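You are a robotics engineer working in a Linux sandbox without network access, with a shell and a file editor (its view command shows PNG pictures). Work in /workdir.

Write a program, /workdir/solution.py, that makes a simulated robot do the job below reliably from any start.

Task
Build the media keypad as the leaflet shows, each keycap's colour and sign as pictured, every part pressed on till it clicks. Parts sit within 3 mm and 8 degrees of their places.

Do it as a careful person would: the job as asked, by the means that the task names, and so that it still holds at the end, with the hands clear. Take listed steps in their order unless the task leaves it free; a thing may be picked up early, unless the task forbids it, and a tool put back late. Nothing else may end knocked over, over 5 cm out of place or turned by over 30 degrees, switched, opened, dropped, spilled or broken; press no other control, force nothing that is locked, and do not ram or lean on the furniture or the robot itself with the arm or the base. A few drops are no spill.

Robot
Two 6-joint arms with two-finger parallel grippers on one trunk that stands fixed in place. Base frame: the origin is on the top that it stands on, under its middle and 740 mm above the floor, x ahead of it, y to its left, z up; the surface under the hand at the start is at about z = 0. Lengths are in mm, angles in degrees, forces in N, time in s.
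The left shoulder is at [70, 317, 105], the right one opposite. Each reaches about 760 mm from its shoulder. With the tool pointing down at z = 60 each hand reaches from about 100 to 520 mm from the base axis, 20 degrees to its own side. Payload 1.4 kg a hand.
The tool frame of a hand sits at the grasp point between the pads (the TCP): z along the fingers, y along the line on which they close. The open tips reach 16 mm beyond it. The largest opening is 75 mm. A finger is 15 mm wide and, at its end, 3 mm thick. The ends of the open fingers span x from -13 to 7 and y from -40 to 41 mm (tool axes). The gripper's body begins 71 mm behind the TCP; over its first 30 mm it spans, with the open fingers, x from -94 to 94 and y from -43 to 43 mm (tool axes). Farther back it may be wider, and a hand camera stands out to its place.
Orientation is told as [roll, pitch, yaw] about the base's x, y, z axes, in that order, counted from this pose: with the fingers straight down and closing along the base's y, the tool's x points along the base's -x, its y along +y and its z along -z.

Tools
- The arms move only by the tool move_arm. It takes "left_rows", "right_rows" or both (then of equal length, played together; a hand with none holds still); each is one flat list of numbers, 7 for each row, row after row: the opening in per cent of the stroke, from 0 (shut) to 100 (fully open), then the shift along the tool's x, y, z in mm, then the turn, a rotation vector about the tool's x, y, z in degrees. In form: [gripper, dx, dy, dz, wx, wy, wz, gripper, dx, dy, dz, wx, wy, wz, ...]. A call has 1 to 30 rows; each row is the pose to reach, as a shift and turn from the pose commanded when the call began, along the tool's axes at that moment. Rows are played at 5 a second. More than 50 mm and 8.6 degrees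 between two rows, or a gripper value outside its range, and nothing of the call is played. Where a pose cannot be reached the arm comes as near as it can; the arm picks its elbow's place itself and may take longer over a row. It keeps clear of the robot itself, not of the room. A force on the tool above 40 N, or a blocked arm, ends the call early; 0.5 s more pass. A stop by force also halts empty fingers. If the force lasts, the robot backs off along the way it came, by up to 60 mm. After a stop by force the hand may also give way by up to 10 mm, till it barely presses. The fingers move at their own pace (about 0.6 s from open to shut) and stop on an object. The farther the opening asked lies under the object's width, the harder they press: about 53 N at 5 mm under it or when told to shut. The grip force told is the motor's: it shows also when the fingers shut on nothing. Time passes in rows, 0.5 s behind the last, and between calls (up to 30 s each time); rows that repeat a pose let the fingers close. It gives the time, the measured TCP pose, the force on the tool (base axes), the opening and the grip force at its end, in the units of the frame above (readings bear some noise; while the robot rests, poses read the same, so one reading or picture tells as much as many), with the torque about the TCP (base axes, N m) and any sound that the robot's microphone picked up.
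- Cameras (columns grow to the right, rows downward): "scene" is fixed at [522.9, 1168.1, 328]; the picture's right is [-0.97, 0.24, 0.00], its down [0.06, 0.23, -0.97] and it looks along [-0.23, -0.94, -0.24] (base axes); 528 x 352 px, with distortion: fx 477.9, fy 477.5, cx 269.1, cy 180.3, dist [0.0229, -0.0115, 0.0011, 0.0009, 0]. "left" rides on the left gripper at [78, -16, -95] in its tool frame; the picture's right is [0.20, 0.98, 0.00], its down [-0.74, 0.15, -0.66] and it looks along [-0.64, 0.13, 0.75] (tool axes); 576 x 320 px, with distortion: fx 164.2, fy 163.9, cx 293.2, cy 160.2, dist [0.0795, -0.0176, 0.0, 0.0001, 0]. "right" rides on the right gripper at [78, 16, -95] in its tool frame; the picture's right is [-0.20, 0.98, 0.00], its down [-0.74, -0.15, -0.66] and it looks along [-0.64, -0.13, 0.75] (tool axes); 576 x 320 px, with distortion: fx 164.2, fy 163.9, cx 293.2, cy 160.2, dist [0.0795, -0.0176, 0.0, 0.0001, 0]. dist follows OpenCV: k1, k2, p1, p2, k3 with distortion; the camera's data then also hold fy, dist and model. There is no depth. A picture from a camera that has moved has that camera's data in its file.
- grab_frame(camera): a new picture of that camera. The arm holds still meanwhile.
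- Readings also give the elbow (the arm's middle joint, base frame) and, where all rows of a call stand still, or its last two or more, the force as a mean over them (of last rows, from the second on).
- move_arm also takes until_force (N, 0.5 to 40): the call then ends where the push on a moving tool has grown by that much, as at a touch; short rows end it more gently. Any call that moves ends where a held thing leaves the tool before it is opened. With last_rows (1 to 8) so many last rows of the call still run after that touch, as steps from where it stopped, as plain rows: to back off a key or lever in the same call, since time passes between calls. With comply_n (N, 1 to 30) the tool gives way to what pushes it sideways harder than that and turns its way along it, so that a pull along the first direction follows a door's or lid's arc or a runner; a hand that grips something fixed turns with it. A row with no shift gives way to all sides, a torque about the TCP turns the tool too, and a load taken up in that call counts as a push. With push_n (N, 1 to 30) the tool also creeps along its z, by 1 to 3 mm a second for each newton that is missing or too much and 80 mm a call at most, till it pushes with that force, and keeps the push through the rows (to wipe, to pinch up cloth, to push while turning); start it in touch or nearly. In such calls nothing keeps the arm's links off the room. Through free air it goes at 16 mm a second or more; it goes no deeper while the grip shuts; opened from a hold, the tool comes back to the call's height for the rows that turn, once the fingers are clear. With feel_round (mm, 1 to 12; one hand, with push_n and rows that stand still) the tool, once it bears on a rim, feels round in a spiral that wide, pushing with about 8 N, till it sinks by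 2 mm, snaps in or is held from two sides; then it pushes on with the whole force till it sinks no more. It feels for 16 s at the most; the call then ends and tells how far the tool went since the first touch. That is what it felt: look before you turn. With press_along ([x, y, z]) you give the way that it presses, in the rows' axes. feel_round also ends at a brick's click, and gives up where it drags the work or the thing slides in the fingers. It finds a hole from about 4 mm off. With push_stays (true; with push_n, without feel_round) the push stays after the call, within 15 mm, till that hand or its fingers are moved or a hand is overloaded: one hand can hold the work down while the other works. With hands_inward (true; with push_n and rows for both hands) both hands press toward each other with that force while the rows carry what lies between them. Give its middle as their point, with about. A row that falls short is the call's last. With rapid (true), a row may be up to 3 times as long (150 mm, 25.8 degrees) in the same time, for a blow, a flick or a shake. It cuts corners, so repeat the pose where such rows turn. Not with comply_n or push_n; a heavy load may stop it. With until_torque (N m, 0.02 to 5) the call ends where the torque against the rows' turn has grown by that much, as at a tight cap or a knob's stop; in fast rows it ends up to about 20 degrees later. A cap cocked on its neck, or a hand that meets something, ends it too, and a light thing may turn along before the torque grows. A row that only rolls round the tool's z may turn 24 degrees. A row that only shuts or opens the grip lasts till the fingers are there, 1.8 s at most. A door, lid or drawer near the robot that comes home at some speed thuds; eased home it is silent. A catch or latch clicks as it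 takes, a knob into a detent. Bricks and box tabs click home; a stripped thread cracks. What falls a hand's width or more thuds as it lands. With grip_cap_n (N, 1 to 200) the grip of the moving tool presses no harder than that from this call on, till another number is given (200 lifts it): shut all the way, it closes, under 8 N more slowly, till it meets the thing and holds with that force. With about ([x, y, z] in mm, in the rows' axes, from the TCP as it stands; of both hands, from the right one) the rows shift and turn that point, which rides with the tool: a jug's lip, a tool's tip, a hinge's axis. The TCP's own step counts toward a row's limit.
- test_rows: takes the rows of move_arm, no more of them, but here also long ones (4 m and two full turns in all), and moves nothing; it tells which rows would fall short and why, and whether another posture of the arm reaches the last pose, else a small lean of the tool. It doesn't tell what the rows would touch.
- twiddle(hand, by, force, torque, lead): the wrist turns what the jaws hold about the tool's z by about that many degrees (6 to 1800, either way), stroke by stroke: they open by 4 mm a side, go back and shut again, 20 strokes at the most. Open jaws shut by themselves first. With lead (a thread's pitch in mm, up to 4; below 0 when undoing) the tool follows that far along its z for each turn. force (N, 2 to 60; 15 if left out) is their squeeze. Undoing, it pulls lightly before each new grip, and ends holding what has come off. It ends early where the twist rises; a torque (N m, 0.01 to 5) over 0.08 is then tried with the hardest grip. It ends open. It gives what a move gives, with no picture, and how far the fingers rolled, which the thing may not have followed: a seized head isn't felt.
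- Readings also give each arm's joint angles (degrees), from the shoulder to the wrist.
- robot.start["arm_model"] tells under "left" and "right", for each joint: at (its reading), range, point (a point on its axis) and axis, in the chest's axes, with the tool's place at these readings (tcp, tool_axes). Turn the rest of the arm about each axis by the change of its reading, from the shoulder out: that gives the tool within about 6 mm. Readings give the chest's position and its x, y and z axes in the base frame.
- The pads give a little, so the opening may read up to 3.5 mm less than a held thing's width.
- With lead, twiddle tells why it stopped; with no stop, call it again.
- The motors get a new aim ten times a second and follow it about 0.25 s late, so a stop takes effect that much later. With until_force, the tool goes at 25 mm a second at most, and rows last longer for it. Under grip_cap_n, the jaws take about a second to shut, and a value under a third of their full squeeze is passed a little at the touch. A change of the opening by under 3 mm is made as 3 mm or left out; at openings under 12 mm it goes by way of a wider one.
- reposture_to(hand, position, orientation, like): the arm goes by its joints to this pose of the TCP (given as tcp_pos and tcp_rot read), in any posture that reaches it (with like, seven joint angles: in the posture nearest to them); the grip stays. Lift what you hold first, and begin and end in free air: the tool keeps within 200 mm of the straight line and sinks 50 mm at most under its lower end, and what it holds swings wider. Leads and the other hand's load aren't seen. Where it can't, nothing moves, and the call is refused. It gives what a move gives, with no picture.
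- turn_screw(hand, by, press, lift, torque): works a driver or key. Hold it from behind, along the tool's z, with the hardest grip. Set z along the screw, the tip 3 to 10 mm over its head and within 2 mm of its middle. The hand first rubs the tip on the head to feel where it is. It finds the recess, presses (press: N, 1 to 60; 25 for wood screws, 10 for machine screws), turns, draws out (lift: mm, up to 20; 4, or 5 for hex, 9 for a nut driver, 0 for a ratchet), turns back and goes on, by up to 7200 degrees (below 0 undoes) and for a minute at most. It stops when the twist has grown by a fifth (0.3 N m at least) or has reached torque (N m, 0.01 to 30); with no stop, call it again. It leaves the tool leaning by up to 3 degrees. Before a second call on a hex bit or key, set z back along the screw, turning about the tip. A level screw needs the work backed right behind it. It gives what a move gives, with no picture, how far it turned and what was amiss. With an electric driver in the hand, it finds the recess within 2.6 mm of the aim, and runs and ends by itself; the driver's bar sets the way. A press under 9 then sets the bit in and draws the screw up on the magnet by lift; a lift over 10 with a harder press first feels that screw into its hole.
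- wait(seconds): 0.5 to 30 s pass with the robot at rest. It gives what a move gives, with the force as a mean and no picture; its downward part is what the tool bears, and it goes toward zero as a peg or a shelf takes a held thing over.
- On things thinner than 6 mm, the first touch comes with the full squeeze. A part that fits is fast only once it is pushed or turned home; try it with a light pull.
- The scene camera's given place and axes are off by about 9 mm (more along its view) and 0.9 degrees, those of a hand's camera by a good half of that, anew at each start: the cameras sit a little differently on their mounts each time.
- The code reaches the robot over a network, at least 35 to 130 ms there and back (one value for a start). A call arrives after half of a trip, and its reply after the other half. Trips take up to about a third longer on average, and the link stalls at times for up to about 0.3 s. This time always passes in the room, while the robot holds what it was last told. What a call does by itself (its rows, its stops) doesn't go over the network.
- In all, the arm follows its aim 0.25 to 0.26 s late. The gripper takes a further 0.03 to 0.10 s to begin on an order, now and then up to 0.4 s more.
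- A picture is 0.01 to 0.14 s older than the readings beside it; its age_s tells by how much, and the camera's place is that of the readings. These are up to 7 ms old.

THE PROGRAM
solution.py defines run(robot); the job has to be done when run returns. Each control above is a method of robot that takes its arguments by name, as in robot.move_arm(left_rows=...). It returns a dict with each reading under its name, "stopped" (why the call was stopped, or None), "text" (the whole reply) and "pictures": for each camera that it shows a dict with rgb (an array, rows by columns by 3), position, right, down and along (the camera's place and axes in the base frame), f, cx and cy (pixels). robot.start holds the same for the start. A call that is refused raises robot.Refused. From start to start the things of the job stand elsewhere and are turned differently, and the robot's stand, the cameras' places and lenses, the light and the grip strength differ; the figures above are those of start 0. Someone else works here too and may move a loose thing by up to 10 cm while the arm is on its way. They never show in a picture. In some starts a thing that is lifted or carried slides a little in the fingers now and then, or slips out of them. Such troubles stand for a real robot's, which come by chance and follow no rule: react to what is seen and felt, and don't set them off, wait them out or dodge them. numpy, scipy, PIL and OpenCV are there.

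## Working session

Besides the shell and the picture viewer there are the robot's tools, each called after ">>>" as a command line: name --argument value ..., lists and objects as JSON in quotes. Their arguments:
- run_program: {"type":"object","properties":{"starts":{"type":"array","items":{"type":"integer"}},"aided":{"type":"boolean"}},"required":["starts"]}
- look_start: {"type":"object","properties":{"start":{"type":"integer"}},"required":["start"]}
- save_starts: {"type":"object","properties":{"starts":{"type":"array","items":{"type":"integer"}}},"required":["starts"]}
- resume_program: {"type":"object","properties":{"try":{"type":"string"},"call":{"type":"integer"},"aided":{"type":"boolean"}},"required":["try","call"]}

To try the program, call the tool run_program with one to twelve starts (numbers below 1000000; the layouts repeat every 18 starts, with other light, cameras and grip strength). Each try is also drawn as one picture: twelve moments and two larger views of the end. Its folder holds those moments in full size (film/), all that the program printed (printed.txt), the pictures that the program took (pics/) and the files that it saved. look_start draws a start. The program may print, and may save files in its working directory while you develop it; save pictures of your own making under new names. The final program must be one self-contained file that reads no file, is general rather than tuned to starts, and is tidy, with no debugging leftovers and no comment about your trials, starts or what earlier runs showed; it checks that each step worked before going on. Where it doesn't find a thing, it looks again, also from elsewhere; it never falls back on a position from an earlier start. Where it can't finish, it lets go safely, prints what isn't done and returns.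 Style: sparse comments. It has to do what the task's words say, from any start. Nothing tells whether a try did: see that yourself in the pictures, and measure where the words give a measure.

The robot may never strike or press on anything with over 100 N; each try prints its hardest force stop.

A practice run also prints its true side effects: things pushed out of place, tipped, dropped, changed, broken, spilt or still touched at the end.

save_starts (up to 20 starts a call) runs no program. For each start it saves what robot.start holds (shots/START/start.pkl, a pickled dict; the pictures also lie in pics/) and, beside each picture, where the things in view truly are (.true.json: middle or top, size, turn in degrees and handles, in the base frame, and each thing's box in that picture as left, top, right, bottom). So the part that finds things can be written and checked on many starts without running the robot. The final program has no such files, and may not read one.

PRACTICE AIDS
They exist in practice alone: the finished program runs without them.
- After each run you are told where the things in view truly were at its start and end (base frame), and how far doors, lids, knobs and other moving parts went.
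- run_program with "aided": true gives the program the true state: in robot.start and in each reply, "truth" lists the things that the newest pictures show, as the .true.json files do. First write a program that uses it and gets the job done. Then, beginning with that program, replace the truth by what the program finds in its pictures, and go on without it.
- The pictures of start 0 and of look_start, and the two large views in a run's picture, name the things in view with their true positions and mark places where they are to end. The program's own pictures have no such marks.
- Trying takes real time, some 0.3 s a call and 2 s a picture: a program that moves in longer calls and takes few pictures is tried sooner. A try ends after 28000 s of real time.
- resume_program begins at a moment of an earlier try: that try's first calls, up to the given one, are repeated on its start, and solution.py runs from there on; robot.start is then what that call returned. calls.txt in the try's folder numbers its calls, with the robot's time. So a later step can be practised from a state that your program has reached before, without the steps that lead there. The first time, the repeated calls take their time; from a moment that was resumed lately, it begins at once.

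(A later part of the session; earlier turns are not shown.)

```bash
cd /workdir; cat src/h_survey.py src/i_plan.py
```

```text
class Survey:
    """Finds the things on the table, and gauges the arm on the case and the holder."""

    HEIGHTS = {"case": CASE_HEIGHT, "holder": HOLDER_HEIGHT}
    ENOUGH = {"case": 0.5, "holder": 0.6, "tray": 0.68, "leaflet": 0.45}

    def __init__(self, robot):
        self.robot, self.hand = robot, Hand(robot)
        self.room, self.gauge = Room(self.hand), self.hand.gauge
        self.scene = View(robot.start["pictures"]["scene"])
        self.views, self.places, self.seated, self.mistaken = [], {}, [], []
        self.held, self.dropped = None, False
        self.probes = {"case": case_probes(), "holder": holder_probes(), "tray": tray_probes(),
                       "leaflet": leaflet_probes()}
        self.grid = np.dstack(np.meshgrid(np.arange(0.0, 800, 5), np.arange(0.0, 800, 5), [0], indexing="ij"))
        self.green = np.zeros(self.grid.shape[:2], np.float32)

    @property
    def load(self):
        return [place(self.held.pose, self.held.kind.model.corners)] if self.held else []

    def look(self):
        view = self.hand.look()
        self.views = self.views[-11:] + [view]
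        near = np.linalg.norm(self.grid - view.pose[:3, 3], axis=2) < 420
        self.green = np.maximum(self.green, near * view.sample(view.looks["table"] * view.valid, self.grid))
        return view

    def look_at(self, point, distance, yaw=0, pitch=10, beyond=20):
        pose = self.room.lookout(np.asarray(point, float), distance, yaw, pitch, beyond, self.load)
        if pose is not None:
            self.room.travel(pose, self.load)
        return self.look()

    def sweep(self, yaw=0):
        """Views of all the table within reach."""
        for reach, headings in ((220, (60, 15, -30, -70)), (400, (-15, 15, 45)), (560, (40, 15))):
            for towards in headings:
                yield self.look_at(self.room.arm.root + turn(Z * (towards + yaw / 5)) @ X * reach, 100, yaw)

    def seek(self, name, views, near=None, radius=130):
        """The likeliest place of a large thing, with its score."""
        centre, radius = (self.room.arm.root, 700) if near is None else (near[:3, 3], radius)
        yaws = np.arange(0, 360 if name in ("case", "leaflet") else 180, 4)
        if name in self.gauge.marks:
            yaws = heading(self.places[name][:3, 0]) + np.arange(-44, 45, 4)
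        _, rough = next(search(views, self.probes[name], centre, radius, 5.0, yaws))
        return self.adjust(name, views, rough, 12)

    def adjust(self, name, views, pose, radius):
        yaws = heading(pose[:3, 0]) + np.arange(-5, 5.1)
        return next(search(views, self.probes[name], pose[:3, 3], radius, 1.5, yaws))

    def set(self, name, pose, margin=14):
        self.places[name] = pose = level(pose, self.HEIGHTS.get(name, 0)) if name != "case" else pose
        foot = level(pose, 0)
        if name == "leaflet":
            self.room.tall[name] = Block(foot @ leaflet_face(), (-200 - margin, 0, -120), (200 + margin, 297, 0), margin)
            self.room.low[name] = [Block(foot, (-210, -96, 0), (210, 96, 3))]
        elif name == "tray":
            self.room.low[name] = [Block(foot, (-115, -65, 0), (115, 65, TRAY_FLOOR))]
            self.room.low[name] += [Block(foot, (x - w, y - d, 0), (x + w, y + d, 9)) for x, y, w, d in (
                (113, 0, 3, 65), (-113, 0, 3, 65), (0, 63, 115, 3), (0, -63, 115, 3))]
        elif name == "holder":
            self.room.low[name] = [Block(foot, (-102, -50, 0), (102, 50, HOLDER_HEIGHT))]
        else:
            self.room.low[name] = [Block(foot, (-64, -44, 0), (64, 44, CASE_HEIGHT)),
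                                   Block(foot @ shift(*SHAFT, 0), (-3, -3, 0), (3, 3, 28.5))]
            self.room.low[name] += [prism(place(pose @ site.pose, site.kind.model.corners)) for site in self.seated]

    def guesses(self, name):
        if name in self.places:
            yield self.places[name]
        scene = View(self.robot.grab_frame(camera="scene")["pictures"]["scene"], self.scene.lens)
        for views in itertools.chain([[scene], [self.hand.locate(view) for view in self.views]], zip(self.sweep())):
            score, pose = self.seek(name, views) if views else (0, None)
            if score > 0.7 * self.ENOUGH[name]:
                yield pose

    def find(self, name):
        """Sees a large thing from the hand: where it was last seen, else anywhere."""
        for pose in self.guesses(name):
            for _ in range(3):
                view = self.look_at(pose[:3, 3], *((70, 0, 10, 20) if name == "case" else (100, 0, 15, 0)))
                score, found = self.seek(name, [view], pose)
                if score < 0.7 * self.ENOUGH[name]:
                    break
                if score > self.ENOUGH[name] and norm(offset(found, pose)[:2]) < 50:
                    self.set(name, level(found, self.HEIGHTS.get(name, 0)))
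                    return view
                pose = found
        raise Stuck(f"the {name} is not to be seen")

    def fit(self, name, view, pose, slack, plan=((2, 10), (1, 10))):
        """The case's or the holder's pose near a guess, with what lies on them left out."""
        view = copy.copy(view)
        if self.held:
            view.hide(self.held.kind.model.pieces, view.hand @ self.held.pose, 2)
        if name == "holder":
            other = cv2.morphologyEx(np.uint8(view.looks["other"] > 0.5), cv2.MORPH_OPEN, np.ones((5, 5), np.uint8))
            view.valid = view.valid * (1 - cv2.dilate(other, np.ones((7, 7), np.uint8)))
        model = holder_model() if name == "holder" else case_model(sum((site.pieces for site in self.seated), []))
        flat = level(pose, self.HEIGHTS[name])
        guess = pose if pose[2, 3] else flat
        return Fit(model, [view], guess, slack, plan, flat, place(flat, model.corners))

    def calibrate(self, name, view):
        """Lets the gauge learn from one view of the case or the holder."""
        score, rough = self.adjust(name, [view], self.places[name], 40)
        if score < 0.8 * self.ENOUGH[name]:
            return
        starts = [rough, self.places[name]] if name in self.gauge.marks else [rough]
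        if name == "holder":
            starts += [rough @ shift(aside, 0, 0) for aside in (7, -7)]
            starts += [start @ spin(0, 0, 180) for start in starts if name not in self.gauge.marks]
        flat = [self.fit(name, view, start, (8, 8, 0.5, 0.04, 0.04, 3), ((2, 10),)) for start in starts]
        flat.sort(key=lambda fit: fit.cost / fit.area)
        fits = [self.fit(name, view, fit.pose, (8, 3), ((1, 14),)) for fit in flat[:3]]
        fit = min(fits, key=lambda fit: fit.cost / fit.area)
        if self.gauge.taught(name, self.HEIGHTS[name], view, fit)[1] < 9:
            self.gauge.learn(name, self.HEIGHTS[name], view, fit)
            for known in self.gauge.marks:
                self.set(known, self.gauge.mark(known))

    def track(self, name, view):
        """Follows a large thing in a view; false if it is not where it was."""
        score, rough = self.adjust(name, [view], self.places[name], 9)
        if score < 0.8 * self.ENOUGH[name]:
            return False
        if name in self.HEIGHTS:
            slack = (4, 4, 0.4, 0.15, 0.15, 2) if name == "case" else (3, 3, 0.1, 0.05, 0.05, 1)
            fits = [self.fit(name, view, pose, slack) for pose in (self.places[name], rough)]
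            self.tracked = min(fits, key=lambda fit: fit.cost / fit.area)
            self.set(name, self.tracked.pose)
        return True

    def see_leaflet(self, margin):
        """Measures the leaflet in the hand's views; a few of them may not show its ends."""
        before = self.places.get("leaflet")
        score, pose = self.seek("leaflet", [self.hand.locate(view) for view in self.views], before, 80)
        if score > self.ENOUGH["leaflet"]:
            along = 0 if before is None or len(self.views) > 7 else place(inverse(pose), before[:3, 3])[0]
            self.set("leaflet", pose @ shift(along, 0, 0), margin)

    def begin(self):
        for name in self.probes:
            score, pose = self.seek(name, [self.scene])
            if score > 0.8 * self.ENOUGH[name]:
                self.set(name, level(pose, self.HEIGHTS.get(name, 0)), 50)
        for name, shots in (("case", ((60, 70, 0, 35), (60, -70, 10, 35), (45, 0, -10, 30))),
                            ("holder", ((70, -60, 25, 20), (70, 60, 25, 20)))):
            self.calibrate(name, self.find(name))
            self.see_leaflet(28)
            for shot in shots:
                self.calibrate(name, self.look_at(self.places[name][:3, 3], *shot))
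        self.find("tray")
        self.see_leaflet(14)
        for view in self.views[-4:]:
            self.notice(self.hand.locate(view), KINDS)

    def plausible(self, view, spot, kind):
        eye = view.pose[:3, 3]
        return (norm(spot - eye) < 300 and view.shows(spot + circle(0, 1.6 * kind.radius)) > 0.75
                and gap(self.room.tall.values(), np.linspace(eye, spot, 12)[3:]) > 0
                and all(part.kind is not kind or norm((spot - part.centre)[:2]) > 16 for part in self.mistaken)
                and (self.dropped or self.room.low["case"][0].gap([spot]) > 3)
                and all(norm((spot - place(self.places["case"], site.pose[:3, 3]))[:2]) > site.kind.radius + 3
                        for site in self.seated))

    def notice(self, view, kinds, centre=None, radius=170):
        """Renews the list of loose parts from a view."""
        centre = view.beneath(view.lens.centre - (0, 40), 9) if centre is None else centre
        eye, found = view.pose[:3, 3], []
        for kind in kinds:
            hits = itertools.takewhile(lambda hit: hit[0] > 0.25, search([view], kind.probes, centre, radius, 2.5, [0]))
            spots = (pose[:3, 3] + 9 * Z for _, pose in hits)
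            for spot in itertools.islice((spot for spot in spots if self.plausible(view, spot, kind)), 10):
                found.append(Sighting(kind, self.room.unhidden(view, spot), spot, self.room.floors(kind, eye, spot)))
        found = sorted((part for part in found if part.merit > part.kind.enough), key=lambda part: -part.merit)
        old = [part for part in self.room.parts if not (
            part.kind in kinds and np.abs(part.centre - centre)[:2].max() < radius - 8
            and norm(part.centre - eye) < 210 and self.plausible(view, part.centre, part.kind))]
        self.room.parts = []
        for part in found + old:
            if all(norm((part.centre - other.centre)[:2]) > (part.kind.radius + other.kind.radius) / 2
                   for other in self.room.parts):
                self.room.parts.append(part)
        return [part for part in found if part in self.room.parts]


def hand_frame(closing, pitch):
    """The hand's attitude that closes along a direction, pitched away from its camera."""
    down = unit(closing * closing[2] - Z)
    return frame(np.c_[cross(closing, down), closing, down]) @ spin(0, -pitch, 0)


PITCHES = (0, 7, -7, 14, -14, 21, -21, 28, -28, 34, -34, 40, 45, 50)
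UPS = np.array([hand_frame(Y, pitch)[2, :3] for pitch in PITCHES[:-1]])


class Held:
    """A part between the fingers: its pose in the hand, and whether that is known well."""

    def __init__(self, kind, pose, sure=True):
        self.kind, self.pose, self.sure = kind, pose, sure


class Grasp:
    def __init__(self, kind, core, faces, closing, pitch, aside):
        self.kind, self.core, self.faces, self.pitch = kind, core, faces, pitch
        self.width, self.skew = faces[1], angle(closing, core[:3, 1])
        attitude = hand_frame(closing, pitch)
        point = core[:3, 3] + Z * (kind.tips - faces[2] / 2 - abs(pitch) / 20) + cross(closing, -Z) * aside
        self.pose = shift(*point) @ attitude @ shift(-1.85 - 6 * np.clip(pitch / 30, -1, 1), 0, -16)
        self.align = np.r_[0, 0, 0, swing(core[:3, 1], closing)]

    def held(self, hand, pose):
        """The part's pose in the hand once the fingers have squared and centred it."""
        core = inverse(pose) @ self.core
        squared_core = inverse(hand) @ pose @ core
        squared_core = nudge(squared_core, np.r_[0, -squared_core[1, 3], 0, swing(squared_core[:3, 1], Y)])
        return squared_core @ inverse(core)

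    def cover(self):
        """The area of a gripped face that lies on a pad."""
        length, _, height = self.faces
        x, _, z = place(inverse(self.pose) @ self.core, FACE * (length, 0, height)).T
        return length * height * float(((z < 15.5) & (x < 7.5) & (x > z - 20)).mean())


FACE = box_points((-0.45, 0, -0.44), (0.45, 0, 0.44), (10, 1, 8))


class Planner:
    """Chooses grasps, ways into the case, and places to put a part down for a better grasp."""

    def __init__(self, survey):
        self.survey, self.room, self.hand = survey, survey.room, survey.hand
        self.failed = []

    def insertion(self, site, held):
        """The seated part's pose in the case that suits the hand best, or None."""
        options, load = [], [place(held, site.kind.model.corners)]
        for a in range(0, 360, 360 // site.kind.fold):
            way = site.pose @ spin(0, 0, a) @ inverse(held)
            pose = self.survey.places["case"] @ way
            if (angle(way[:3, 2], -Z) < 18 and (abs(way[1, 1]) > 0.9 or not site.in_row)
                    and self.room.reaches(pose, self.room.above(pose, load))):
                options.append((abs(self.hand.joints(pose)[5]), a))
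        return site.pose @ spin(0, 0, min(options)[1]) if options else None

    def candidates(self, kind, pose, exact):
        round_part = kind.fold > 4
        for a in range(0, 360, 15 if round_part else 90):
            core = pose @ spin(0, 0, a) @ shift(0, 0, kind.core[2] / 2)
            faces, axis = np.array(kind.core)[[1, 0, 2] if a % 180 == 90 else [0, 1, 2]], core[:3, 1]
            slope = 90 - angle(axis, Z)
            twists = (0,) if exact or round_part and pose[2, 2] > 0.8 else (0, 14, -14, 27, -27)
            for twist, rise in itertools.product(twists, {slope} if exact else {slope, 0, 10, -10}):
                closing = turn(Z * (heading(axis) + twist)) @ turn(-Y * rise) @ X
                if abs(rise) < 32 and angle(closing, axis) < 30:
                    for pitch, aside in itertools.product(PITCHES, (0,) if exact else (0, 4, -4)):
                        grasp = Grasp(kind, core, faces, closing, pitch, aside)
                        grasp.inside = grasp.held(grasp.pose, pose)
                        left = math.degrees(math.acos(min((UPS @ grasp.inside[:3, :3] @ kind.home).max(), 1)))
                        grasp.direct = grasp.skew < 3 and not aside and angle(grasp.inside[:3, 2], -Z) < 15.5
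                        grasp.cost = (grasp.skew / 7 + abs(pitch) / 25 + abs(rise) / 15 + abs(aside) / 3
                                      + max(left - 10, 0) / 8 + 6 * (not grasp.direct))
                        yield grasp

    def weigh(self, grasp, site, pose, blocks):
        """Adds what the surroundings cost, lifting the grasp clear of them."""
        if not self.room.reaches(grasp.pose, self.room.above(grasp.pose)):
            return math.inf
        corners = place(inverse(grasp.pose) @ pose, grasp.kind.model.corners)
        nominal, options = grasp.pose, []
        for spare, aside, extra in ((4.5, 2.5, 0), (3, 1.8, 1.5), (2.2, 1.0, 4)):
            opening = 2 * (np.abs(corners[:, 1]).max() + spare)
            points = place(nominal, np.vstack([fingers_at(opening, (opening + grasp.width) / 2, grasp.width), BODY]))
            room = self.room.headroom(blocks, points, aside)
            lift = max(0.5 - room, 0)
            grasp.pose = shift(0, 0, lift) @ nominal
            cover = grasp.cover()
            edgy = self.room.headroom(blocks, place(nominal, fingers_at(opening)), -1) > room + 1
            if cover > 1.5:
                options.append((extra + max(22 - cover, 0) / 5 + 8 / cover + 2 * edgy, spare, opening, lift, None if edgy else room + lift))
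        if not options:
            return math.inf
        cost, grasp.spare, grasp.opening, lift, grasp.drop = min(options, key=lambda option: option[0])
        grasp.pose = shift(0, 0, lift) @ nominal
        if grasp.direct and self.insertion(site, grasp.held(grasp.pose, pose)) is None:
            cost += 6
        steps = [offset(grasp.pose, other) for other in self.failed]
        cost += 3 * sum(norm(step[:2]) < 12 and norm(step[3:]) < 12 for step in steps)
        return grasp.cost + cost + max(12 - self.hand.arm.room(self.hand.joints(grasp.pose)), 0) / 8

    def grasp(self, site, pose, part=None, exact=False, like=None):
        """The best grasp of a part lying at a pose, or None."""
        blocks, queue = self.room.blocks(pose[:3, 3], part), []
        for number, grasp in enumerate(self.candidates(site.kind, pose, exact)):
            grasp.cost += 0 if like is None else min(norm(offset(grasp.pose, like.pose)[3:]) / 10, 2)
            heapq.heappush(queue, (grasp.cost, number, False, grasp))
        while queue and queue[0][0] < math.inf:
            _, number, weighed, grasp = heapq.heappop(queue)
            if not weighed:
                grasp.cost = self.weigh(grasp, site, pose, blocks)
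                heapq.heappush(queue, (grasp.cost, number, True, grasp))
            elif self.hand.clears(grasp.pose):
                return grasp
        return None

    def spots(self):
        """Free places on the table, the roomiest first."""
        root, options = self.room.arm.root, []
        green = 5 * cv2.distanceTransform(np.pad(np.uint8(self.survey.green > 0.5), (0, 1)), cv2.DIST_L2, 5)
        for reach, towards in itertools.product(range(220, 420, 20), range(-55, 70, 5)):
            spot = root + turn(Z * towards) @ X * reach
            free = min(gap(self.room.blocks(spot) + list(self.room.tall.values()), [spot + 2 * Z]), 60,
                       green[max(int(spot[0] / 5), 0), max(int(spot[1] / 5), 0)])
            if free > 25:
                tried = sum(norm((pose[:3, 3] - spot)[:2]) < 40 for pose in self.failed)
                options.append((abs(reach - 310) / 8 + norm(spot - self.hand.pose[:3, 3]) / 40 + 20 * tried - free, spot))
        chosen = []
        for _, spot in sorted(options, key=lambda option: option[0]):
            if all(norm(spot - other) > 60 for other in chosen):
                chosen.append(spot)
        return chosen[:5]

    def put_down(self, site, held):
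        """The hand's pose that leaves the part on the table as handy as can be."""
        kind, options = held.kind, []
        corners = place(held.pose, kind.model.corners)
        points = np.vstack([corners, fingers_at(self.hand.width, self.hand.width + 10)])
        for rank, spot in enumerate(self.spots()):
            blocks = self.room.blocks(spot)
            for yaw in (0, 30, -30, 60, -60, 90, -90):
                closing = turn(Z * (heading(spot - self.room.arm.root) + yaw)) @ Y
                attitudes = [hand_frame(closing, pitch) for pitch in PITCHES[:-1]]
                tried = 0
                for attitude in sorted(attitudes, key=lambda T: angle((T @ held.pose)[:3, :3] @ kind.home, Z)):
                    middle = kind.centre(attitude @ held.pose)
                    pose = shift(*(spot - middle)[:2], -place(attitude, points)[:, 2].min()) @ attitude
                    rest, fall = kind.settled(pose @ held.pose)
                    if (tried < 2 and fall < 32 and self.room.headroom(blocks, place(pose, BODY), 8) > 8
                            and self.room.headroom(blocks, place(pose, points), 8) > -0.1
                            and self.room.reaches(pose, self.room.above(pose, [corners]))):
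                        tried += 1
                        after = self.grasp(site, rest, exact=True)
                        options.append((rank + fall / 6 + abs(yaw) / 60 + (after.cost if after else 30), pose, rest))
            if options and min(option[0] for option in options) < rank + 5:
                break
        if not options:
            raise Stuck("no free place to put a part down")
        return min(options, key=lambda option: option[0])[1:]
```

```bash
cd /workdir; cat src/j_job.py src/z_run.py; cat dev/mk.sh dev/f1.py dev/x0.py dev/rec.py dev/lib.py
```

```text
class Mishap(Exception):
    """Something did not go as planned; the step is begun anew."""


class Job:
    """Picks each part, turns it handy if need be, and presses it home."""

    def __init__(self, robot):
        self.survey = Survey(robot)
        self.hand, self.room, self.planner = self.survey.hand, self.survey.room, Planner(self.survey)

    def check(self, arrived=True):
        if self.survey.held and self.hand.width < 1.5:
            raise Mishap("it slipped out")
        if not arrived:
            raise Mishap("the arm was stopped")

    def go(self, pose, **options):
        self.check(self.hand.go([pose], **options))

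    def travel(self, pose):
        load = self.survey.load
        self.check(self.room.travel(self.room.above(pose, load), load))

    def lower(self, height, stride=4):
        """Straight up or down to a height, from where the hand stands."""
        self.go(raised(self.hand.pose, height - self.hand.pose[2, 3]), stride=stride, rest=2)

    def bearing(self, height):
        """How far above a height the hand bears on something, allowing for the arm's unread bending."""
        return self.hand.pose[2, 3] - height + 0.058 * self.hand.give * self.hand.force[2]

    def feel(self, height, beyond=4):
        """Goes on down till it bears on something; how far above a height that was, or None."""
        hand = self.hand
        for _ in range(5):
            left = hand.pose[2, 3] - height
            if hand.force[2] > 3.2:
                return self.bearing(height)
            if left < -beyond:
                break
            self.check(hand.sink(1.6 * hand.give if hand.blocked else max(left, 0) + 1 + 3.2 * hand.give))
        return None

    def wanted(self):
        return list({site.kind.name: site.kind for site in SITES if site not in self.survey.seated}.values())

    def refresh(self, near):
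        """Finds the holder and the tray anew if they lay near a point."""
        for name in ("holder", "tray"):
            if self.room.low[name][0].gap([near]) < 110:
                self.survey.notice(self.survey.find(name), self.wanted())

    def hunt(self, kind):
        """Looks over the table till a part of a kind is seen."""
        self.hand.opening = 75
        for yaw in (0, 60, -60):
            for view in self.survey.sweep(yaw):
                if any(part.kind is kind for part in self.survey.notice(view, self.wanted())):
                    return
            self.survey.mistaken, self.survey.dropped = [], True
        raise Stuck(f"no {kind.name} is to be seen")

    def choose(self, kind):
        """The handiest part of a kind."""
        def effort(part):
            tried = sum(norm((pose[:3, 3] - part.centre)[:2]) < 30 for pose in self.planner.failed)
            return norm(part.centre - self.room.arm.root) + 400 * tried - 300 * min(part.merit, 0.5)

        if not any(part.kind is kind for part in self.room.parts):
            self.hunt(kind)
        return min((part for part in self.room.parts if part.kind is kind), key=effort)

    def examine(self, view, kind, near):
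        """The part of a kind nearest to a point, measured closely and with its neighbours noted, or None."""
        if self.room.low["holder"][0].gap([near]) < 45:
            self.survey.track("holder", view)
        centre = near
        for kinds, radius in ((self.wanted(), 55), ([kind], 130), (self.wanted(), 55)):
            parts = [part for part in self.survey.notice(view, kinds, centre, radius) if part.kind is kind]
            part = min(parts, key=lambda part: norm(part.centre - near), default=None)
            if part and radius < 100 and norm(part.centre - centre) < 30:
                return part if part.refine().merit > 0.08 else None
            centre = part.centre if part and radius > 100 else centre
        return None

    def hover(self, grasp):
        """Brings the open fingers over a grasp, high enough for the camera to look down on the part."""
        hand, point = self.hand, grasp.core[:3, 3]
        hand.opening = max(grasp.opening, 56)
        self.travel(grasp.pose)
        tips, eye = place(grasp.pose, fingers_at(grasp.opening, hand.opening)), (grasp.pose @ hand.mount)[:3, 3] - point
        clear = max([24] + [block.under(tips, 15).max() for block in self.room.blocks(point)]) + 4 - tips[:, 2].min()
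        heights = np.linspace(max(0.68 * norm(eye[:2]) - eye[2], clear), clear, 4)
        self.go(raised(grasp.pose, next((h for h in heights if self.room.reaches(raised(grasp.pose, h))), clear)), rest=1)

    def approach(self, site):
        """Measures a part from close by, and brings the fingers over it."""
        part = known = self.choose(site.kind).refine()
        over, steady, yaws = None, False, [50, 0]
        for looks in range(6):
            grasp = part and self.planner.grasp(site, part.pose, part, like=over)
            if grasp:
                step = offset(grasp.pose, over.pose) if over else np.full(6, 99)
                if norm(step[:2]) < 8 and norm(step[3:]) < 15:
                    return part, grasp
                self.hover(grasp)
                if steady and looks > 1:
                    return part, grasp
                view = self.survey.look()
            elif yaws:
                self.hand.opening = 75
                view = self.survey.look_at(known.centre, 55, yaws.pop(), 10, 30)
            else:
                break
            over, part = grasp, self.examine(view, site.kind, known.centre)
            steady, known = part and norm(part.centre - known.centre) < 7, part or known
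        if part:
            self.planner.failed.append(part.pose)
        else:
            self.room.parts = [other for other in self.room.parts
                               if other.kind is not known.kind or norm((other.centre - known.centre)[:2]) > 15]
            self.survey.mistaken.append(known)
        self.refresh(known.centre)
        raise Mishap("no way to grasp it" if part else "it is not where it was")

    def take(self, site):
        kind, hand = site.kind, self.hand
        part, grasp = self.approach(site)
        pose, goal = part.pose, grasp.pose
        hand.grip(grasp.opening)
        over = 2 * part.block.half[2] + 2.5 - place(goal, fingers_at(grasp.opening))[:, 2].min()
        self.go(raised(goal, over))
        hand.settle(raised(goal, over), 0.3 * grasp.spare, 2.0)
        tried = sum(norm((other[:3, 3] - goal[:3, 3])[:2]) < 20 for other in self.planner.failed)
        self.planner.failed.append(goal)
        if grasp.drop is None:
            self.lower(goal[2, 3])
            height, error = hand.pose[2, 3] - goal[2, 3] if hand.blocked else 0, 0
        else:
            self.lower(goal[2, 3] - grasp.drop - 1 - 3.2 * hand.give)
            height = self.feel(goal[2, 3] - grasp.drop)
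            height = error = -3 if height is None else height
        if height > 3.5 + 1.5 * tried:
            raise Mishap("a finger met something")
        pose = kind.sighted(pose, part.eye, part.centre, part.floor[0] + error, part.floor[1])
        goal = shift(*(pose - part.pose)[:3, 3]) @ goal
        self.lower(goal[2, 3])
        hand.settle(goal, 0.45 * grasp.spare, 0.6 if kind is SWITCH else 0.9, 5)
        hand.grip(0)
        if hand.width < 1.5:
            hand.grip(grasp.opening)
            raise Mishap("the fingers shut on nothing")
        self.planner.failed.pop()
        self.room.parts.remove(part)
        held = self.survey.held = Held(kind, grasp.held(hand.pose, pose), -2.2 < hand.width - grasp.width < 0.3)
        level_part = not part.leans and pose[2, 2] > 0.99
        model = kind.shown if level_part else kind.model
        self.measure_hold(self.survey.look(), model, (3, 0.3, 0.1, 0.3, 0.3 if level_part else 4, 0.7))
        held.sure &= not part.leans or kind is DISPLAY
        self.check(self.room.lift(self.survey.load))

    def measure_hold(self, view, model, slack):
        """Fits the held part in a view; the slack runs across, along the closing line, and down."""
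        held, axes = self.survey.held, hand_frame(view.hand[:3, 1], 0)[:3, :3]
        stiffness = np.kron(np.eye(2), axes) @ np.diag(1 / np.square(slack)) @ np.kron(np.eye(2), axes.T)
        guess = view.hand @ held.pose
        around = place(guess, held.kind.model.corners)
        fit = min((Fit(model, [view], shift(*axes[:, 0] * aside) @ guess, stiffness, ((1, 12),), guess, around)
                   for aside in (0, 2, -2)), key=lambda fit: fit.cost)
        held.pose = inverse(view.hand) @ fit.pose
        return fit, offset(fit.pose, guess)

    def set_down(self, site):
        held, hand = self.survey.held, self.hand
        pose, rest = self.planner.put_down(site, held)
        self.travel(pose)
        self.go(raised(pose, 7), stride=15)
        self.lower(pose[2, 3] - 6)
        height = self.feel(pose[2, 3])
        if height is not None and height > 6:
            self.planner.failed.append(pose)
            raise Mishap("something lies in the way")
        hand.ease()
        self.let_go(10)
        self.room.parts.append(Part(held.kind, rest))

    def let_go(self, more):
        self.survey.held = None
        self.hand.grip(self.hand.width + more)

    def see_case(self):
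        """A view in which the case has been measured; None if it had to be sought."""
        view = self.survey.look()
        if self.survey.track("case", view):
            return view
        self.survey.track("case", self.survey.find("case"))
        return None

    def insert(self, site):
        """Puts the held part into its place; false if it has to be grasped anew."""
        held, hand, places, over_it = self.survey.held, self.hand, self.survey.places, False

        def goal(height):
            return places["case"] @ raised(seat, height) @ inverse(held.pose)

        for aside in ((0, 0), (0, 0), (0.9, 0), (-0.9, 0), (0, 0.8), (0, -0.8), (1.8, 0), (-1.8, 0)):
            seat = self.planner.insertion(site, held.pose) if held.sure else None
            if seat is None:
                return False
            if not over_it:
                self.travel(goal(0))
                if self.see_case() is None:
                    continue
            self.go(goal(site.clear + 2), stride=15, rest=1)
            view = self.see_case()
            over_it = view is not None
            if not over_it:
                continue
            self.follow_hold(view)
            foot = place(held.pose, (0, 0, -held.kind.foot))
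            drift = hand.slant(place(hand.pose, foot)) * (site.entry - site.clear)
            hand.settle(shift(*drift) @ goal(site.entry) @ shift(*aside, 0), site.fine, 1.2, 8, foot)
            hand.snapped = False
            seated = goal(0)[2, 3]
            height = -9 if self.feel(seated + site.catch, 6) is None else self.bearing(seated)
            if height > site.inside:
                self.check(hand.wiggle(9))
                height = self.bearing(seated)
            if -5 < height < site.doubt and held.kind is not SWITCH:
                self.push()
                height = self.bearing(seated)
            if hand.snapped or -5 < height < site.inside:
                self.fasten(site)
                return True
            # A part that misses rests on the rim, which tells its height in the fingers.
            eye, centre = (hand.pose @ hand.mount)[:3, 3], held.kind.centre(hand.pose @ held.pose)
            error = height - site.entry - 1
            error = 0.7 * np.sign(error) * np.clip(abs(error) - 1, 0, 2.5) * (abs(error) < 5)
            held.pose = inverse(hand.pose) @ shift(*(centre - eye) * error / (eye - centre)[2]) @ hand.pose @ held.pose
            self.lower(goal(site.clear + 2)[2, 3], 6)
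        return False

    def follow_hold(self, view):
        """Checks that the part still sits in the fingers as it did."""
        held = self.survey.held
        before = held.pose
        _, step = self.measure_hold(view, held.kind.shown, (3, 0.2, 0.1, 0.3, 0.3, 0.5))
        if norm(step[:3]) < 0.7:
            held.pose = before

    def push(self):
        for force in (20, 30):
            if not self.hand.snapped:
                self.check(self.hand.stay(7, push_n=force))
        self.hand.ease()

    def fasten(self, site):
        """Lets go of a part in its place, and presses it with shut fingers if it has not clicked yet."""
        hand, kind = self.hand, site.kind
        hand.ease()
        self.let_go(7)
        top = self.survey.places["case"] @ site.pose @ shift(0, 0, kind.high[2] - 0.8 * (kind is SWITCH))
        if not hand.snapped:
            closing = unit(hand.pose[:3, 1] * (1, 1, 0))
            poses = [shift(*top[:3, 3]) @ hand_frame(closing, pitch) @ shift(-1.85, 0, -16.8) for pitch in PITCHES[:5]]
            pose = next((pose for pose in poses if self.room.reaches(pose)), poses[0])
            self.lower(pose[2, 3] + 7, 8)
            hand.grip(0)
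            over = shift(*hand.slant(top[:3, 3]) * -3) @ raised(pose, 1.5)
            hand.settle(over, 1.2, 1.8)
            height = self.feel(pose[2, 3] + 1.5)
            if height is not None and height < 4:
                self.push()
            if not hand.snapped and not -2 < hand.pose[2, 3] - pose[2, 3] < 1.3:
                self.survey.dropped = True
                self.room.parts.append(Part(kind, self.survey.places["case"] @ site.pose))
                raise Mishap("it did not go home")
        self.survey.seated.append(site)
        self.survey.dropped = False
        self.survey.probes["case"] = case_probes(min(len(self.survey.seated), 6))
        self.survey.set("case", self.survey.places["case"])
        self.room.lift()

    def recover(self):
        held = self.survey.held
        if held and self.hand.width < 1.5:
            self.survey.held, self.survey.dropped = None, True
            self.room.parts.append(Part(held.kind, held.kind.settled(self.hand.pose @ held.pose)[0]))
        self.room.lift(self.survey.load)

    def mount(self, site):
        for _ in range(16):
            try:
                if self.survey.held is None:
                    self.take(site)
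                if self.insert(site):
                    return
                self.set_down(site)
            except Mishap as mishap:
                print(f"{site.name}: {mishap}; trying again")
                self.recover()
        raise Stuck(f"the {site.name} could not be fitted")

    def withdraw(self):
        """Puts down what is held and leaves the hand clear."""
        try:
            if self.survey.held:
                self.set_down(SITES[len(self.survey.seated)])
        except (Mishap, Stuck):
            self.let_go(10)
        self.room.lift()
        self.hand.go([raised(self.hand.pose, 40)])

    def work(self):
        try:
            self.survey.begin()
            for site in SITES:
                self.mount(site)
        except Stuck as stuck:
            print(f"Stopped: {stuck}.")
        self.withdraw()
        missing = [site.name for site in SITES if site not in self.survey.seated]
        print("Not fitted: " + ", ".join(missing) if missing else "The keypad is built.")


def run(robot):
    Job(robot).work()
#!/bin/bash
cd /workdir; cat src/[a-y]_*.py dev/rec.py dev/x0.py dev/$1.py > solution.py; python -c "compile(open('solution.py').read(),'s','exec')"
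def work(job): job.work()
_out=open('out.txt','w'); _t0=_tm.process_time(); _R=[None]
def print(*a,**k):
    _out.write('[%d] '%len(_R[0].log)+' '.join(str(x) for x in a)+'\n'); _out.flush()
def show(fit,k=3,i=0):
    p=fit.patches[i]; m,w,dr,_,_=p.compare(fit.pose)
    im=np.hstack([p.rgb,dr*(0.3+0.7*w[...,None]),128+2*m*w[...,None]]).clip(0,255).astype(np.uint8)
    return cv2.resize(im[::-1,::-1],None,fx=k,fy=k,interpolation=cv2.INTER_NEAREST)
def keep(tag,fit): _R[0].note('fit',tag,show(fit,1))
def after(cls,name):
    def deco(f):
        old=getattr(cls,name)
        def new(s,*a,**k):
            r=old(s,*a,**k); f(s,r,*a,**k); return r
        setattr(cls,name,new)
    return deco
def A(v,n=1): return '['+' '.join('%.*f'%(n,x) for x in v)+']'
def tell(near,r=35):
    for n,k,o in _R[0].log[::-1]:
        if n=='grab_frame':
            return ' '.join('%s%s y%d t%d;'%(t['name'][:6],A(t['centre'],0),t['yaw'],t['tilt']) for t in o.get('truth',[]) if norm(np.array(t['centre'][:2])-near[:2])<r and t['name'] not in('keypad case','switch holder','keycap tray'))
@after(Gauge,'taught')
def _(s,r,name,h,v,f): print('learn',name,'mis %.0f surprise %.1f'%(f.misfit,r[1])); keep(name,f)
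@after(Survey,'begin')
def _(s,r): print('survey',{n:A([*p[:2,3],heading(p[:3,0])],0) for n,p in s.places.items()},[(p.kind.name[:3],A(p.centre[:2],0),round(float(p.merit),1)) for p in s.room.parts],'cpu %d'%(_tm.process_time()-_t0))
@after(Survey,'find')
def _(s,r,name): print('found',name,A([*s.places[name][:2,3],heading(s.places[name][:3,0])],0))
_track=Survey.track
def track(s,name,view):
    old=s.places[name]; r=_track(s,name,view)
    print('   track',name,(A(offset(s.places[name],old)[[0,1,2,5]])+' mis %.0f'%s.tracked.misfit) if r else 'FAILED')
    if r: keep(name,s.tracked)
    return r
Survey.track=track
@after(Job,'examine')
def _(s,p,view,kind,near):
    if p: keep('part',p.found)
    print('  examine',p and '%s y%d t%d m%.2f fl%s lean%d moved %.1f'%(A(p.centre),heading(p.pose[:3,0]),angle(p.pose[:3,2],Z),p.merit,p.floor,p.leans,norm(p.centre-near)),tell(near,25))
@after(Job,'approach')
def _(s,r,site): g=r[1]; print('  grasp c%.1f p%d sk%d o%.0f cov%d drop %s'%(g.cost,g.pitch,g.skew,g.opening,g.cover(),g.drop and round(g.drop,1)),'r%d'%norm((g.pose[:3,3]-s.room.arm.root)[:2]))
@after(Job,'feel')
def _(s,r,*a):
    if not s.survey.held or norm((s.hand.pose-s.survey.places['case'])[:2,3])>60: print('  feel',r and round(r,1),'F%.0f'%s.hand.force[2])
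@after(Job,'measure_hold')
def _(s,r,view,model,slack):
    f,d=r; R=view.hand[:3,:3]; keep('hold',f); print('   hold step',A(R.T@d[:3]),A(R.T@d[3:]),'at',A(s.survey.held.pose[:3,3]),'mis %.0f w %.1f'%(f.misfit,s.hand.width),'sure',s.survey.held.sure)
@after(Planner,'put_down')
def _(s,r,site,held): print('  put down at',A(r[1][:2,3],0),'tilt hand %d part %d'%(angle(r[0][:3,2],-Z),angle((r[0]@held.pose)[:3,2],Z)))
_send=Hand.send
def send(s,*a,**k):
    r=_send(s,*a,**k); rp=s.reply
    if rp.get('stopped') or rp.get('heard'): print('   !!',rp.get('stopped'),rp.get('heard'),'F',A(s.force),'w',s.width)
    if k.get('push_n'): where(s,'push %s'%k['push_n'])
    return r
def where(s,tag):
    J=_R[0].job; site=SITES[min(len(J.survey.seated),len(SITES)-1)]
    if 'case' in J.survey.places:
        T=inverse(J.survey.places['case']@site.pose)@s.pose; h=J.survey.held
        if norm(T[:2,3])<15: print('    ',tag,('part '+A(place(T@h.pose,(0,0,-h.kind.foot))+Z*h.kind.foot)+' t%.0f'%angle((T@h.pose)[:3,2],Z)) if h else 'tip '+A(place(T,(1.85,0,16.8))-Z*site.kind.high[2]),'F%.0f'%s.force[2])
Hand.send=send
after(Hand,'settle')(lambda s,r,*a: where(s,'settled' if r else 'unsettled'))
after(Hand,'sink')(lambda s,r,*a: where(s,'wiggled' if len(a)>1 else 'sink'))
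after(Hand,'ease')(lambda s,r,*a: where(s,'eased'))
_mount=Job.mount
def mount(s,site): print('==',site.name,'t %.0f cpu %d'%(s.hand.reply.get('time',0),_tm.process_time()-_t0)); _mount(s,site)
Job.mount=mount
def run(robot):
    robot=_R[0]=Rec(robot)
    try:
        robot.job=Job(robot); work(robot.job)
    except BaseException:
        import traceback; print(traceback.format_exc()[-900:] if len(robot.log)<=LIMIT else 'LIMIT')
    robot.save()
_look=Survey.look
def look(s):
    h=s.hand; bal=h.balance; v=_look(s)
    _R[0].note('state',dict(gauge=(h.gauge.state.copy(),h.gauge.spread.copy(),dict(h.gauge.marks)),mount=h.mount,q=h.q,side=h.side,width=h.width,balance=bal,
        seated=[x.name for x in s.seated],places=dict(s.places),parts=[(p.kind.name,p.pose) for p in s.room.parts],held=s.held and (s.held.kind.name,s.held.pose)))
    return v
Survey.look=look
_send2=Hand.send
def send(s,*a,**k):
    if len(_R[0].log)>LIMIT: raise KeyboardInterrupt
    return _send2(s,*a,**k)
Hand.send=send; LIMIT=900
import pickle as _pk, time as _tm
np.set_printoptions(precision=2,suppress=True,linewidth=190)
class Rec:
    def __init__(s,robot):
        s._r=robot; s.start=robot.start; s.Refused=robot.Refused; s.log=[]; s.notes=[]
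    def __getattr__(s,name):
        f=getattr(s._r,name)
        def call(**kw):
            o=f(**kw); s.log.append((name,kw,o)); return o
        return call
    def note(s,*a): s.notes.append((len(s.log),)+a)
    def save(s): _pk.dump(dict(start=s.start,log=s.log,notes=s.notes),open('log.pkl','wb'))
def read_pose(r): return frame(Rotation.from_euler('xyz',r['left_tcp_rot'],degrees=True).as_matrix()@np.diag([-1.,1,-1]),r['left_tcp_pos'])
import os; os.environ["OPENBLAS_NUM_THREADS"]="1"
import sys,pickle,time
sys.path.insert(0,'/workdir/dev')
import view as V
for f in ('a_geom','b_models','c_fit','d_arm','d_view','e_hand','f_kinds','f_things','g_room','h_survey','i_plan','j_job'): exec(open(f'/workdir/src/{f}.py').read(),globals())
np.set_printoptions(precision=2,suppress=True,linewidth=170)
cv2.setNumThreads(1)
_l={}

class PView:
    def __init__(s,pic,pose=None):
        k=(pic['f'],pic['cx']); 
        if k not in _l: _l[k]=Lens(pic)
        s.lens=_l[k]; s.rgb=pic['rgb'].astype(np.float32)
        s.pose=frame(squared(np.c_[pic['right'],pic['down'],pic['along']]),pic['position']) if pose is None else pose
        s.valid=np.ones(s.lens.shape,np.float32); s.ground=s.valid.copy(); s.light=1.0
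    def pixels(s,P): return s.lens.project(place(inverse(s.pose),P))
def toolT(r): return frame(Rotation.from_euler('xyz',r['left_tcp_rot'],degrees=True).as_matrix()@np.diag([-1.,1,-1]),r['left_tcp_pos'])
def show(fit,k=4,i=0):
    p=fit.patches[i]; m,w,dr,_,_=p.compare(fit.pose)
    im=np.hstack([p.rgb,dr*(0.3+0.7*w[...,None]),128+2*m*w[...,None]]).clip(0,255).astype(np.uint8)
    return cv2.resize(im[::-1,::-1],None,fx=k,fy=k,interpolation=cv2.INTER_NEAREST)
def calibrate(build,g,groups,poses,free,rounds=5,soft=30,sig=1.0,rot=0.05,every=3,P0=None):
    """groups: list of lists of views sharing one pose; build(g) or build(g,view)"""
    g=np.array(g,float); g0=g.copy(); poses=list(poses); n=len(free); P0=P0 or list(poses)
    B=(lambda g,k:build(g,k)) if build.__code__.co_argcount==2 else (lambda g,k:build(g))
    for it in range(rounds):
        S=np.eye(n)/sig**2; b=(g0-g)[free]/sig**2; tot=0; back=[]
        for k,vs in enumerate(groups):
            H=np.zeros((n+6,n+6)); r=np.zeros(n+6)
            for v in vs:
                m=B(g,v); ms=[]
                for j in free:
                    gg=g.copy(); gg[j]+=0.1; ms.append(B(gg,v))
                p=Patch(v,m,poses[k],7); e,w,_,_,cl=p.compare(poses[k]); use=(w>0)&(cl<0.995)
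                J=[]
                for mm in ms:
                    p.model=mm; J.append((e-p.compare(poses[k])[0])[use]/0.1)
                p.model=m
                for j in range(6):
                    h=0.1 if j<3 else 0.1*57/m.radius
                    J.append((e-p.compare(nudge(poses[k],np.eye(6)[j]*h))[0])[use]/h)
                J=np.stack(J,-1); er=(e[use]**2).sum(1)/soft**2; W=1/(1+er)/NOISE**2
                JW=(J*W[:,None,None]).reshape(-1,n+6); H+=JW.T@J.reshape(-1,n+6); r+=JW.T@e[use].ravel(); tot+=np.log1p(er).sum()
            K=np.diag([.05]*3+[rot]*3); r[n:]+=K@offset(P0[k],poses[k])
            Hi=np.linalg.inv(H[n:,n:]+K); S+=H[:n,:n]-H[:n,n:]@Hi@H[n:,:n]; b+=r[:n]-H[:n,n:]@Hi@r[n:]; back.append((Hi,H[n:,:n],r[n:]))
        d=np.linalg.solve(S+0.5*np.eye(n),b)*1.3; g[free]+=d
        poses=[nudge(T,Hi@(1.3*r-Hc@d)) for T,(Hi,Hc,r) in zip(poses,back)]
        if it%every==0 or it==rounds-1: print(it,round(tot),g,flush=True)
    print('sd',np.sqrt(np.diag(np.linalg.inv(S))))
    return g,poses
def wire(v,m,T,k=4):
    im=cv2.resize(v.rgb.astype(np.uint8),None,fx=k,fy=k,interpolation=cv2.INTER_CUBIC)
    for p in m.pieces:
        u=(v.pixels(place(T,p.points))+.5)*k-.5
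        for a,b in p.edges: cv2.line(im,tuple(u[a].astype(int)),tuple(u[b].astype(int)),(255,0,0) if p.paints[0]!='mask' else (0,0,255))
    return im[::-1,::-1]
exec(open('/workdir/dev/rec.py').read())
LAY=pickle.load(open('/workdir/dev/layouts.pkl','rb'))
def tr(s,name,z=0): return [shift(o[1],o[2],z)@spin(0,0,o[4]) for o in LAY[s%18] if o[0]==name]
DOWN=spin(0,180,0); BIG=((8,6),(4,6),(2,5),(1,8))
class Replay:
    """walks a log, keeping a Hand's state"""
    def __init__(s,run):
        s.D=V.load(run); s.start=s.D['start']; s.h=Hand(s); s.i=0; s.tags={n[0]:n[1:] for n in s.D['notes']}
    def grab_frame(s,camera): return s.D['log'][s.i][2]
    def __iter__(s):
        for s.i,(n,k,o) in enumerate(s.D['log']):
            if n=='grab_frame':
                if 'left' in o['pictures']: yield s.i+1,s.tags.get(s.i+1,(None,))[0]
            elif 'left_tcp_pos' in o: s.h.note(o,s.h.q)
def repose(h,v):
    v.hand=h.gauge.hand(v.q,v.side); v.pose=v.hand@h.mount; return v
import glob
def TL(s):
    return LAY[s%18]
def surveyed(run):
    """Survey with all logged views; gauge learnt from case and holder; M maps truth to gauge frame"""
    R=Replay(run); s=int(run.split('start')[1]); S=Survey(R); R.h=S.hand; S.truth={}; S.calls=[]
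    for n,t in (('case','keypad case'),('holder','switch holder')): S.set(n,(tr(s,t) or [S.seek(n,[S.scene])])[0] if n=='case' else HOLD(s,R),50)
    for c,tag in R:
        v=S.look(); v.call=c; k=len(S.views)
        for t in R.D['log'][c-1][2].get('truth',[]):
            if k<14: S.truth.setdefault(t['name'],{})[tuple(np.round(np.array(t['centre'])/12))]=t
        if k<=4: S.measure('case',case_model(),CASE_HEIGHT,v)
        elif k<=7:
            if 'holder' not in S.gauge.marks:
                p=S.places['holder']; S.set('holder',p if abs(wrap(heading(p[:3,0])+135))<90 else p@spin(0,0,180))
            S.measure('holder',holder_model(),12,v)
    for v in S.views: S.hand.locate(v)
    S.M=level(S.gauge.mark('case')@inverse(tr(s,'keypad case',CASE_HEIGHT)[0]),0); S.s=s; S.run=run
    S.truth={k:list(v.values()) for k,v in S.truth.items()}
    return S
RUNS=[d.split('/')[-1] for d in sorted(glob.glob('/workdir/runs/01[67]_*'))]

def HOLD(s,R):
    for n,k,o in R.D['log']:
        for t in o.get('truth',[]):
            if t['name']=='switch holder': return shift(*t['centre'][:2],0)@spin(0,0,t['yaw'])
class Halt(BaseException): pass
def rerun(run,upto):
    """runs the try's own program against its log, up to a call; gives its namespace and job"""
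    D=V.load(run); ns={}; cwd=os.getcwd(); os.makedirs('/tmp/rr',exist_ok=True); os.chdir('/tmp/rr')
    exec(open(f'/workdir/runs/{run}/solution.py').read(),ns)
    class Fake:
        start=D['start']; Refused=Exception; i=0
        def __getattr__(s,name):
            def call(**k):
                if Fake.i>=upto: raise Halt
                Fake.i+=1; assert D['log'][Fake.i-1][0]==name,(Fake.i,name); return D['log'][Fake.i-1][2]
            return call
    try: ns['run'](Fake())
    except Halt: pass
    os.chdir(cwd); return ns,ns['_R'][0].job
def state(run,call,D=None):
    """the job as it stood at a picture, with today's code"""
    R=Replay.__new__(Replay); R.D=D or V.load(run); R.start=R.D['start']; J=Job(R); S=J.survey
    st=[n[2] for n in R.D['notes'] if n[1]=='state' and n[0]==call][0]; h=S.hand
    h.gauge.state,h.gauge.spread,h.gauge.marks=st['gauge']; h.mount=st['mount']; h.q,h.side,h.width=st['q'],st['side'],st['width']; h.balance=st['balance']
    S.seated=SITES[:0]+[s for s in SITES if s.name in st['seated']]; S.probes['case']=case_probes(min(len(S.seated),6)); S.green=st.get('green',S.green)
    for n,p in st['places'].items(): S.set(n,p)
    K={k.name:k for k in KINDS}
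    S.room.parts=[Part(K[n],p) for n,p in st['parts']]
    if st['held']: S.held=Held(K[st['held'][0]],st['held'][1])
    R.i=call-1; v=S.look(); v.truth=R.D['log'][call-1][2].get('truth',[]); return J,v
```

```bash
cd /workdir; cat dev/t53.py; cat dev/calls.py; cat dev/o.sh; python dev/calls.py 024_start130 216 233 | cut -c1-190
```

```text
from lib import *
r='024_start130'; D=V.load(r); ims=[]
for c in (126,220,223,228,231,143):
    J,v=state(r,c,D); S=J.survey
    prev=D['log'][c-2][2]; pic=D['log'][c-1][2]['pictures']['left']
    print(c,'q',v.q,'read',np.array(prev['left_joint angles'])[Arm.JOINTS],'age',pic.get('age_s'),'cam z %.0f'%v.pose[2,3],'bend',S.gauge.bend(v.q,v.side))
    im=cv2.resize(v.rgb.clip(0,255).astype(np.uint8),None,fx=2,fy=2)
    M=level(S.gauge.mark('case')@inverse(tr(130,'keypad case',CASE_HEIGHT)[0]),0)
    for p in holder_model().pieces[1:]:
        u=(v.pixels(place(S.places['holder'],p.points))+.5)*2-.5
        for a,b in p.edges: cv2.line(im,tuple(u[a].astype(int)),tuple(u[b].astype(int)),(0,0,255))
    for t in v.truth:
        if t['name']=='key switch': cv2.circle(im,tuple((v.pixels(place(M,t['centre']))*2).astype(int)),4,(255,0,255),-1)
    ims.append(V.lab(im[::-1,::-1][240:,200:950],c))
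print(S.gauge.state[:24]); V.sheet(ims,2)
import sys; import view as V, numpy as np
np.set_printoptions(precision=1,suppress=True,linewidth=200)
L=V.load(sys.argv[1])['log']
for c in range(int(sys.argv[2]),int(sys.argv[3])+1):
    n,k,o=L[c-1]
    if n!='move_arm': print(c,n); continue
    r=np.array(k['left_rows']).reshape(-1,7)
    print(c,len(r),r[-1],{a:b for a,b in k.items() if a!='left_rows'} or '','pos',o['left_tcp_pos'],'q',np.array(o['left_joint angles'])[[0,1,3,4,5,6]],'F',o.get('left_mean force') or o['left_force'],o.get('stopped') or '',o.get('heard') or '')
#!/bin/bash
# o.sh RUN [from] [to] : log lines between calls
awk -F'[][]' -v a=${2:-16} -v b=${3:-9999} '$2>=a && $2<=b' /workdir/runs/$1/out.txt | grep -v "${V:-track\|hold step\|eased}" | cut -c1-${W:-135}
216 3 [ 28.4  -0.7  -3.3 -41.1  -0.9  -0.6   0.1]  pos [440.1, 333.4, 59.4] q [ -1.2  37.9  69.5  79.4  86.3 -56. ] F [-1.6, 0.6, 0.2]  
217 1 [74.7 -0.1 -0.7 -8.4 -0.1 -0.1  0. ]  pos [441.8, 333.3, 68.3] q [ -1.2  38.   67.3  81.3  86.3 -56. ] F [-1.3, 0.3, -1.0]  
218 17 [ 74.7 -12.5 266.5 -24.8 -34.8 -41.9 -76.1]  pos [669.7, 476.2, 76.7] q [-15.1  61.8  30.4  44.   96.1   9.3] F [-1.0, -1.6, 0.9]  
219 2 [74.7 11.3  3.4  5.  -1.2  2.3  0.3]  pos [665.2, 477.9, 60.4] q [-15.2  63.6  29.4  45.5  97.1   9.5] F [1.8, -0.1, 0.1]  
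220 grab_frame
221 3 [ 74.7   7.8 -21.6  -0.1  -6.3  -0.1  -5.9]  pos [664.0, 457.9, 39.7] q [-11.8  71.5  17.1  54.5 105.4  18.4] F [2.3, -0.3, -0.6]  
222 2 [ 74.7 -13.7  -1.5  -8.5   0.9  -2.9  -1. ]  pos [672.7, 460.0, 68.2] q [-11.8  62.8  30.5  44.4 105.6  18.5] F [-3.1, -0.1, -1.2]  
223 grab_frame
224 3 [74.7 -7.   8.4 21.3 12.6 -1.7 -0.9]  pos [678.5, 475.8, 47.8] q [-16.5  59.1  43.7  31.1  91.5  15.6] F [-5.0, -1.3, -1.2]  
225 3 [ 74.7 -32.4 -10.5 -23.2   1.   -1.4   0.2]  pos [688.4, 476.0, 87.9] q [-16.5  63.9  26.3  41.8  90.9  15.5] F [0.5, 0.7, 0.5]  
226 grab_frame
227 5 [100.   44.    4.9 -31.7   2.7  11.   16.2]  pos [637.9, 457.8, 63.9] q [-16.   56.3  40.4  46.4  87.3  -0.1] F [-0.7, 1.1, -0.6]  
228 grab_frame
229 5 [ 74.7 -29.   -5.8  19.3 -13.3  -6.9 -14.6]  pos [676.7, 459.2, 98.0] q [-12.1  67.1  15.8  52.5 103.2  16.1] F [0.0, 1.1, 0.3]  
230 3 [74.7 31.9 12.9 25.6 -1.7  3.4 -0.2]  pos [667.3, 463.3, 52.2] q [-12.7  63.   32.5  43.9 103.3  16.4] F [-5.2, -1.5, -2.1]  
231 grab_frame
232 3 [33.1  0.   0.   0.   0.   0.   0. ]  pos [665.5, 462.8, 51.2] q [-12.7  62.6  33.5  43.7 103.4  16.4] F [-3.0, -0.57, -0.41]  
233 1 [33.1 10.6 -3.3 23.2  5.6  0.9  3.2]  pos [672.2, 464.8, 27.4] q [-14.   65.   33.8  40.6  97.4  12.8] F [-3.4, -1.3, -0.1]  
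```

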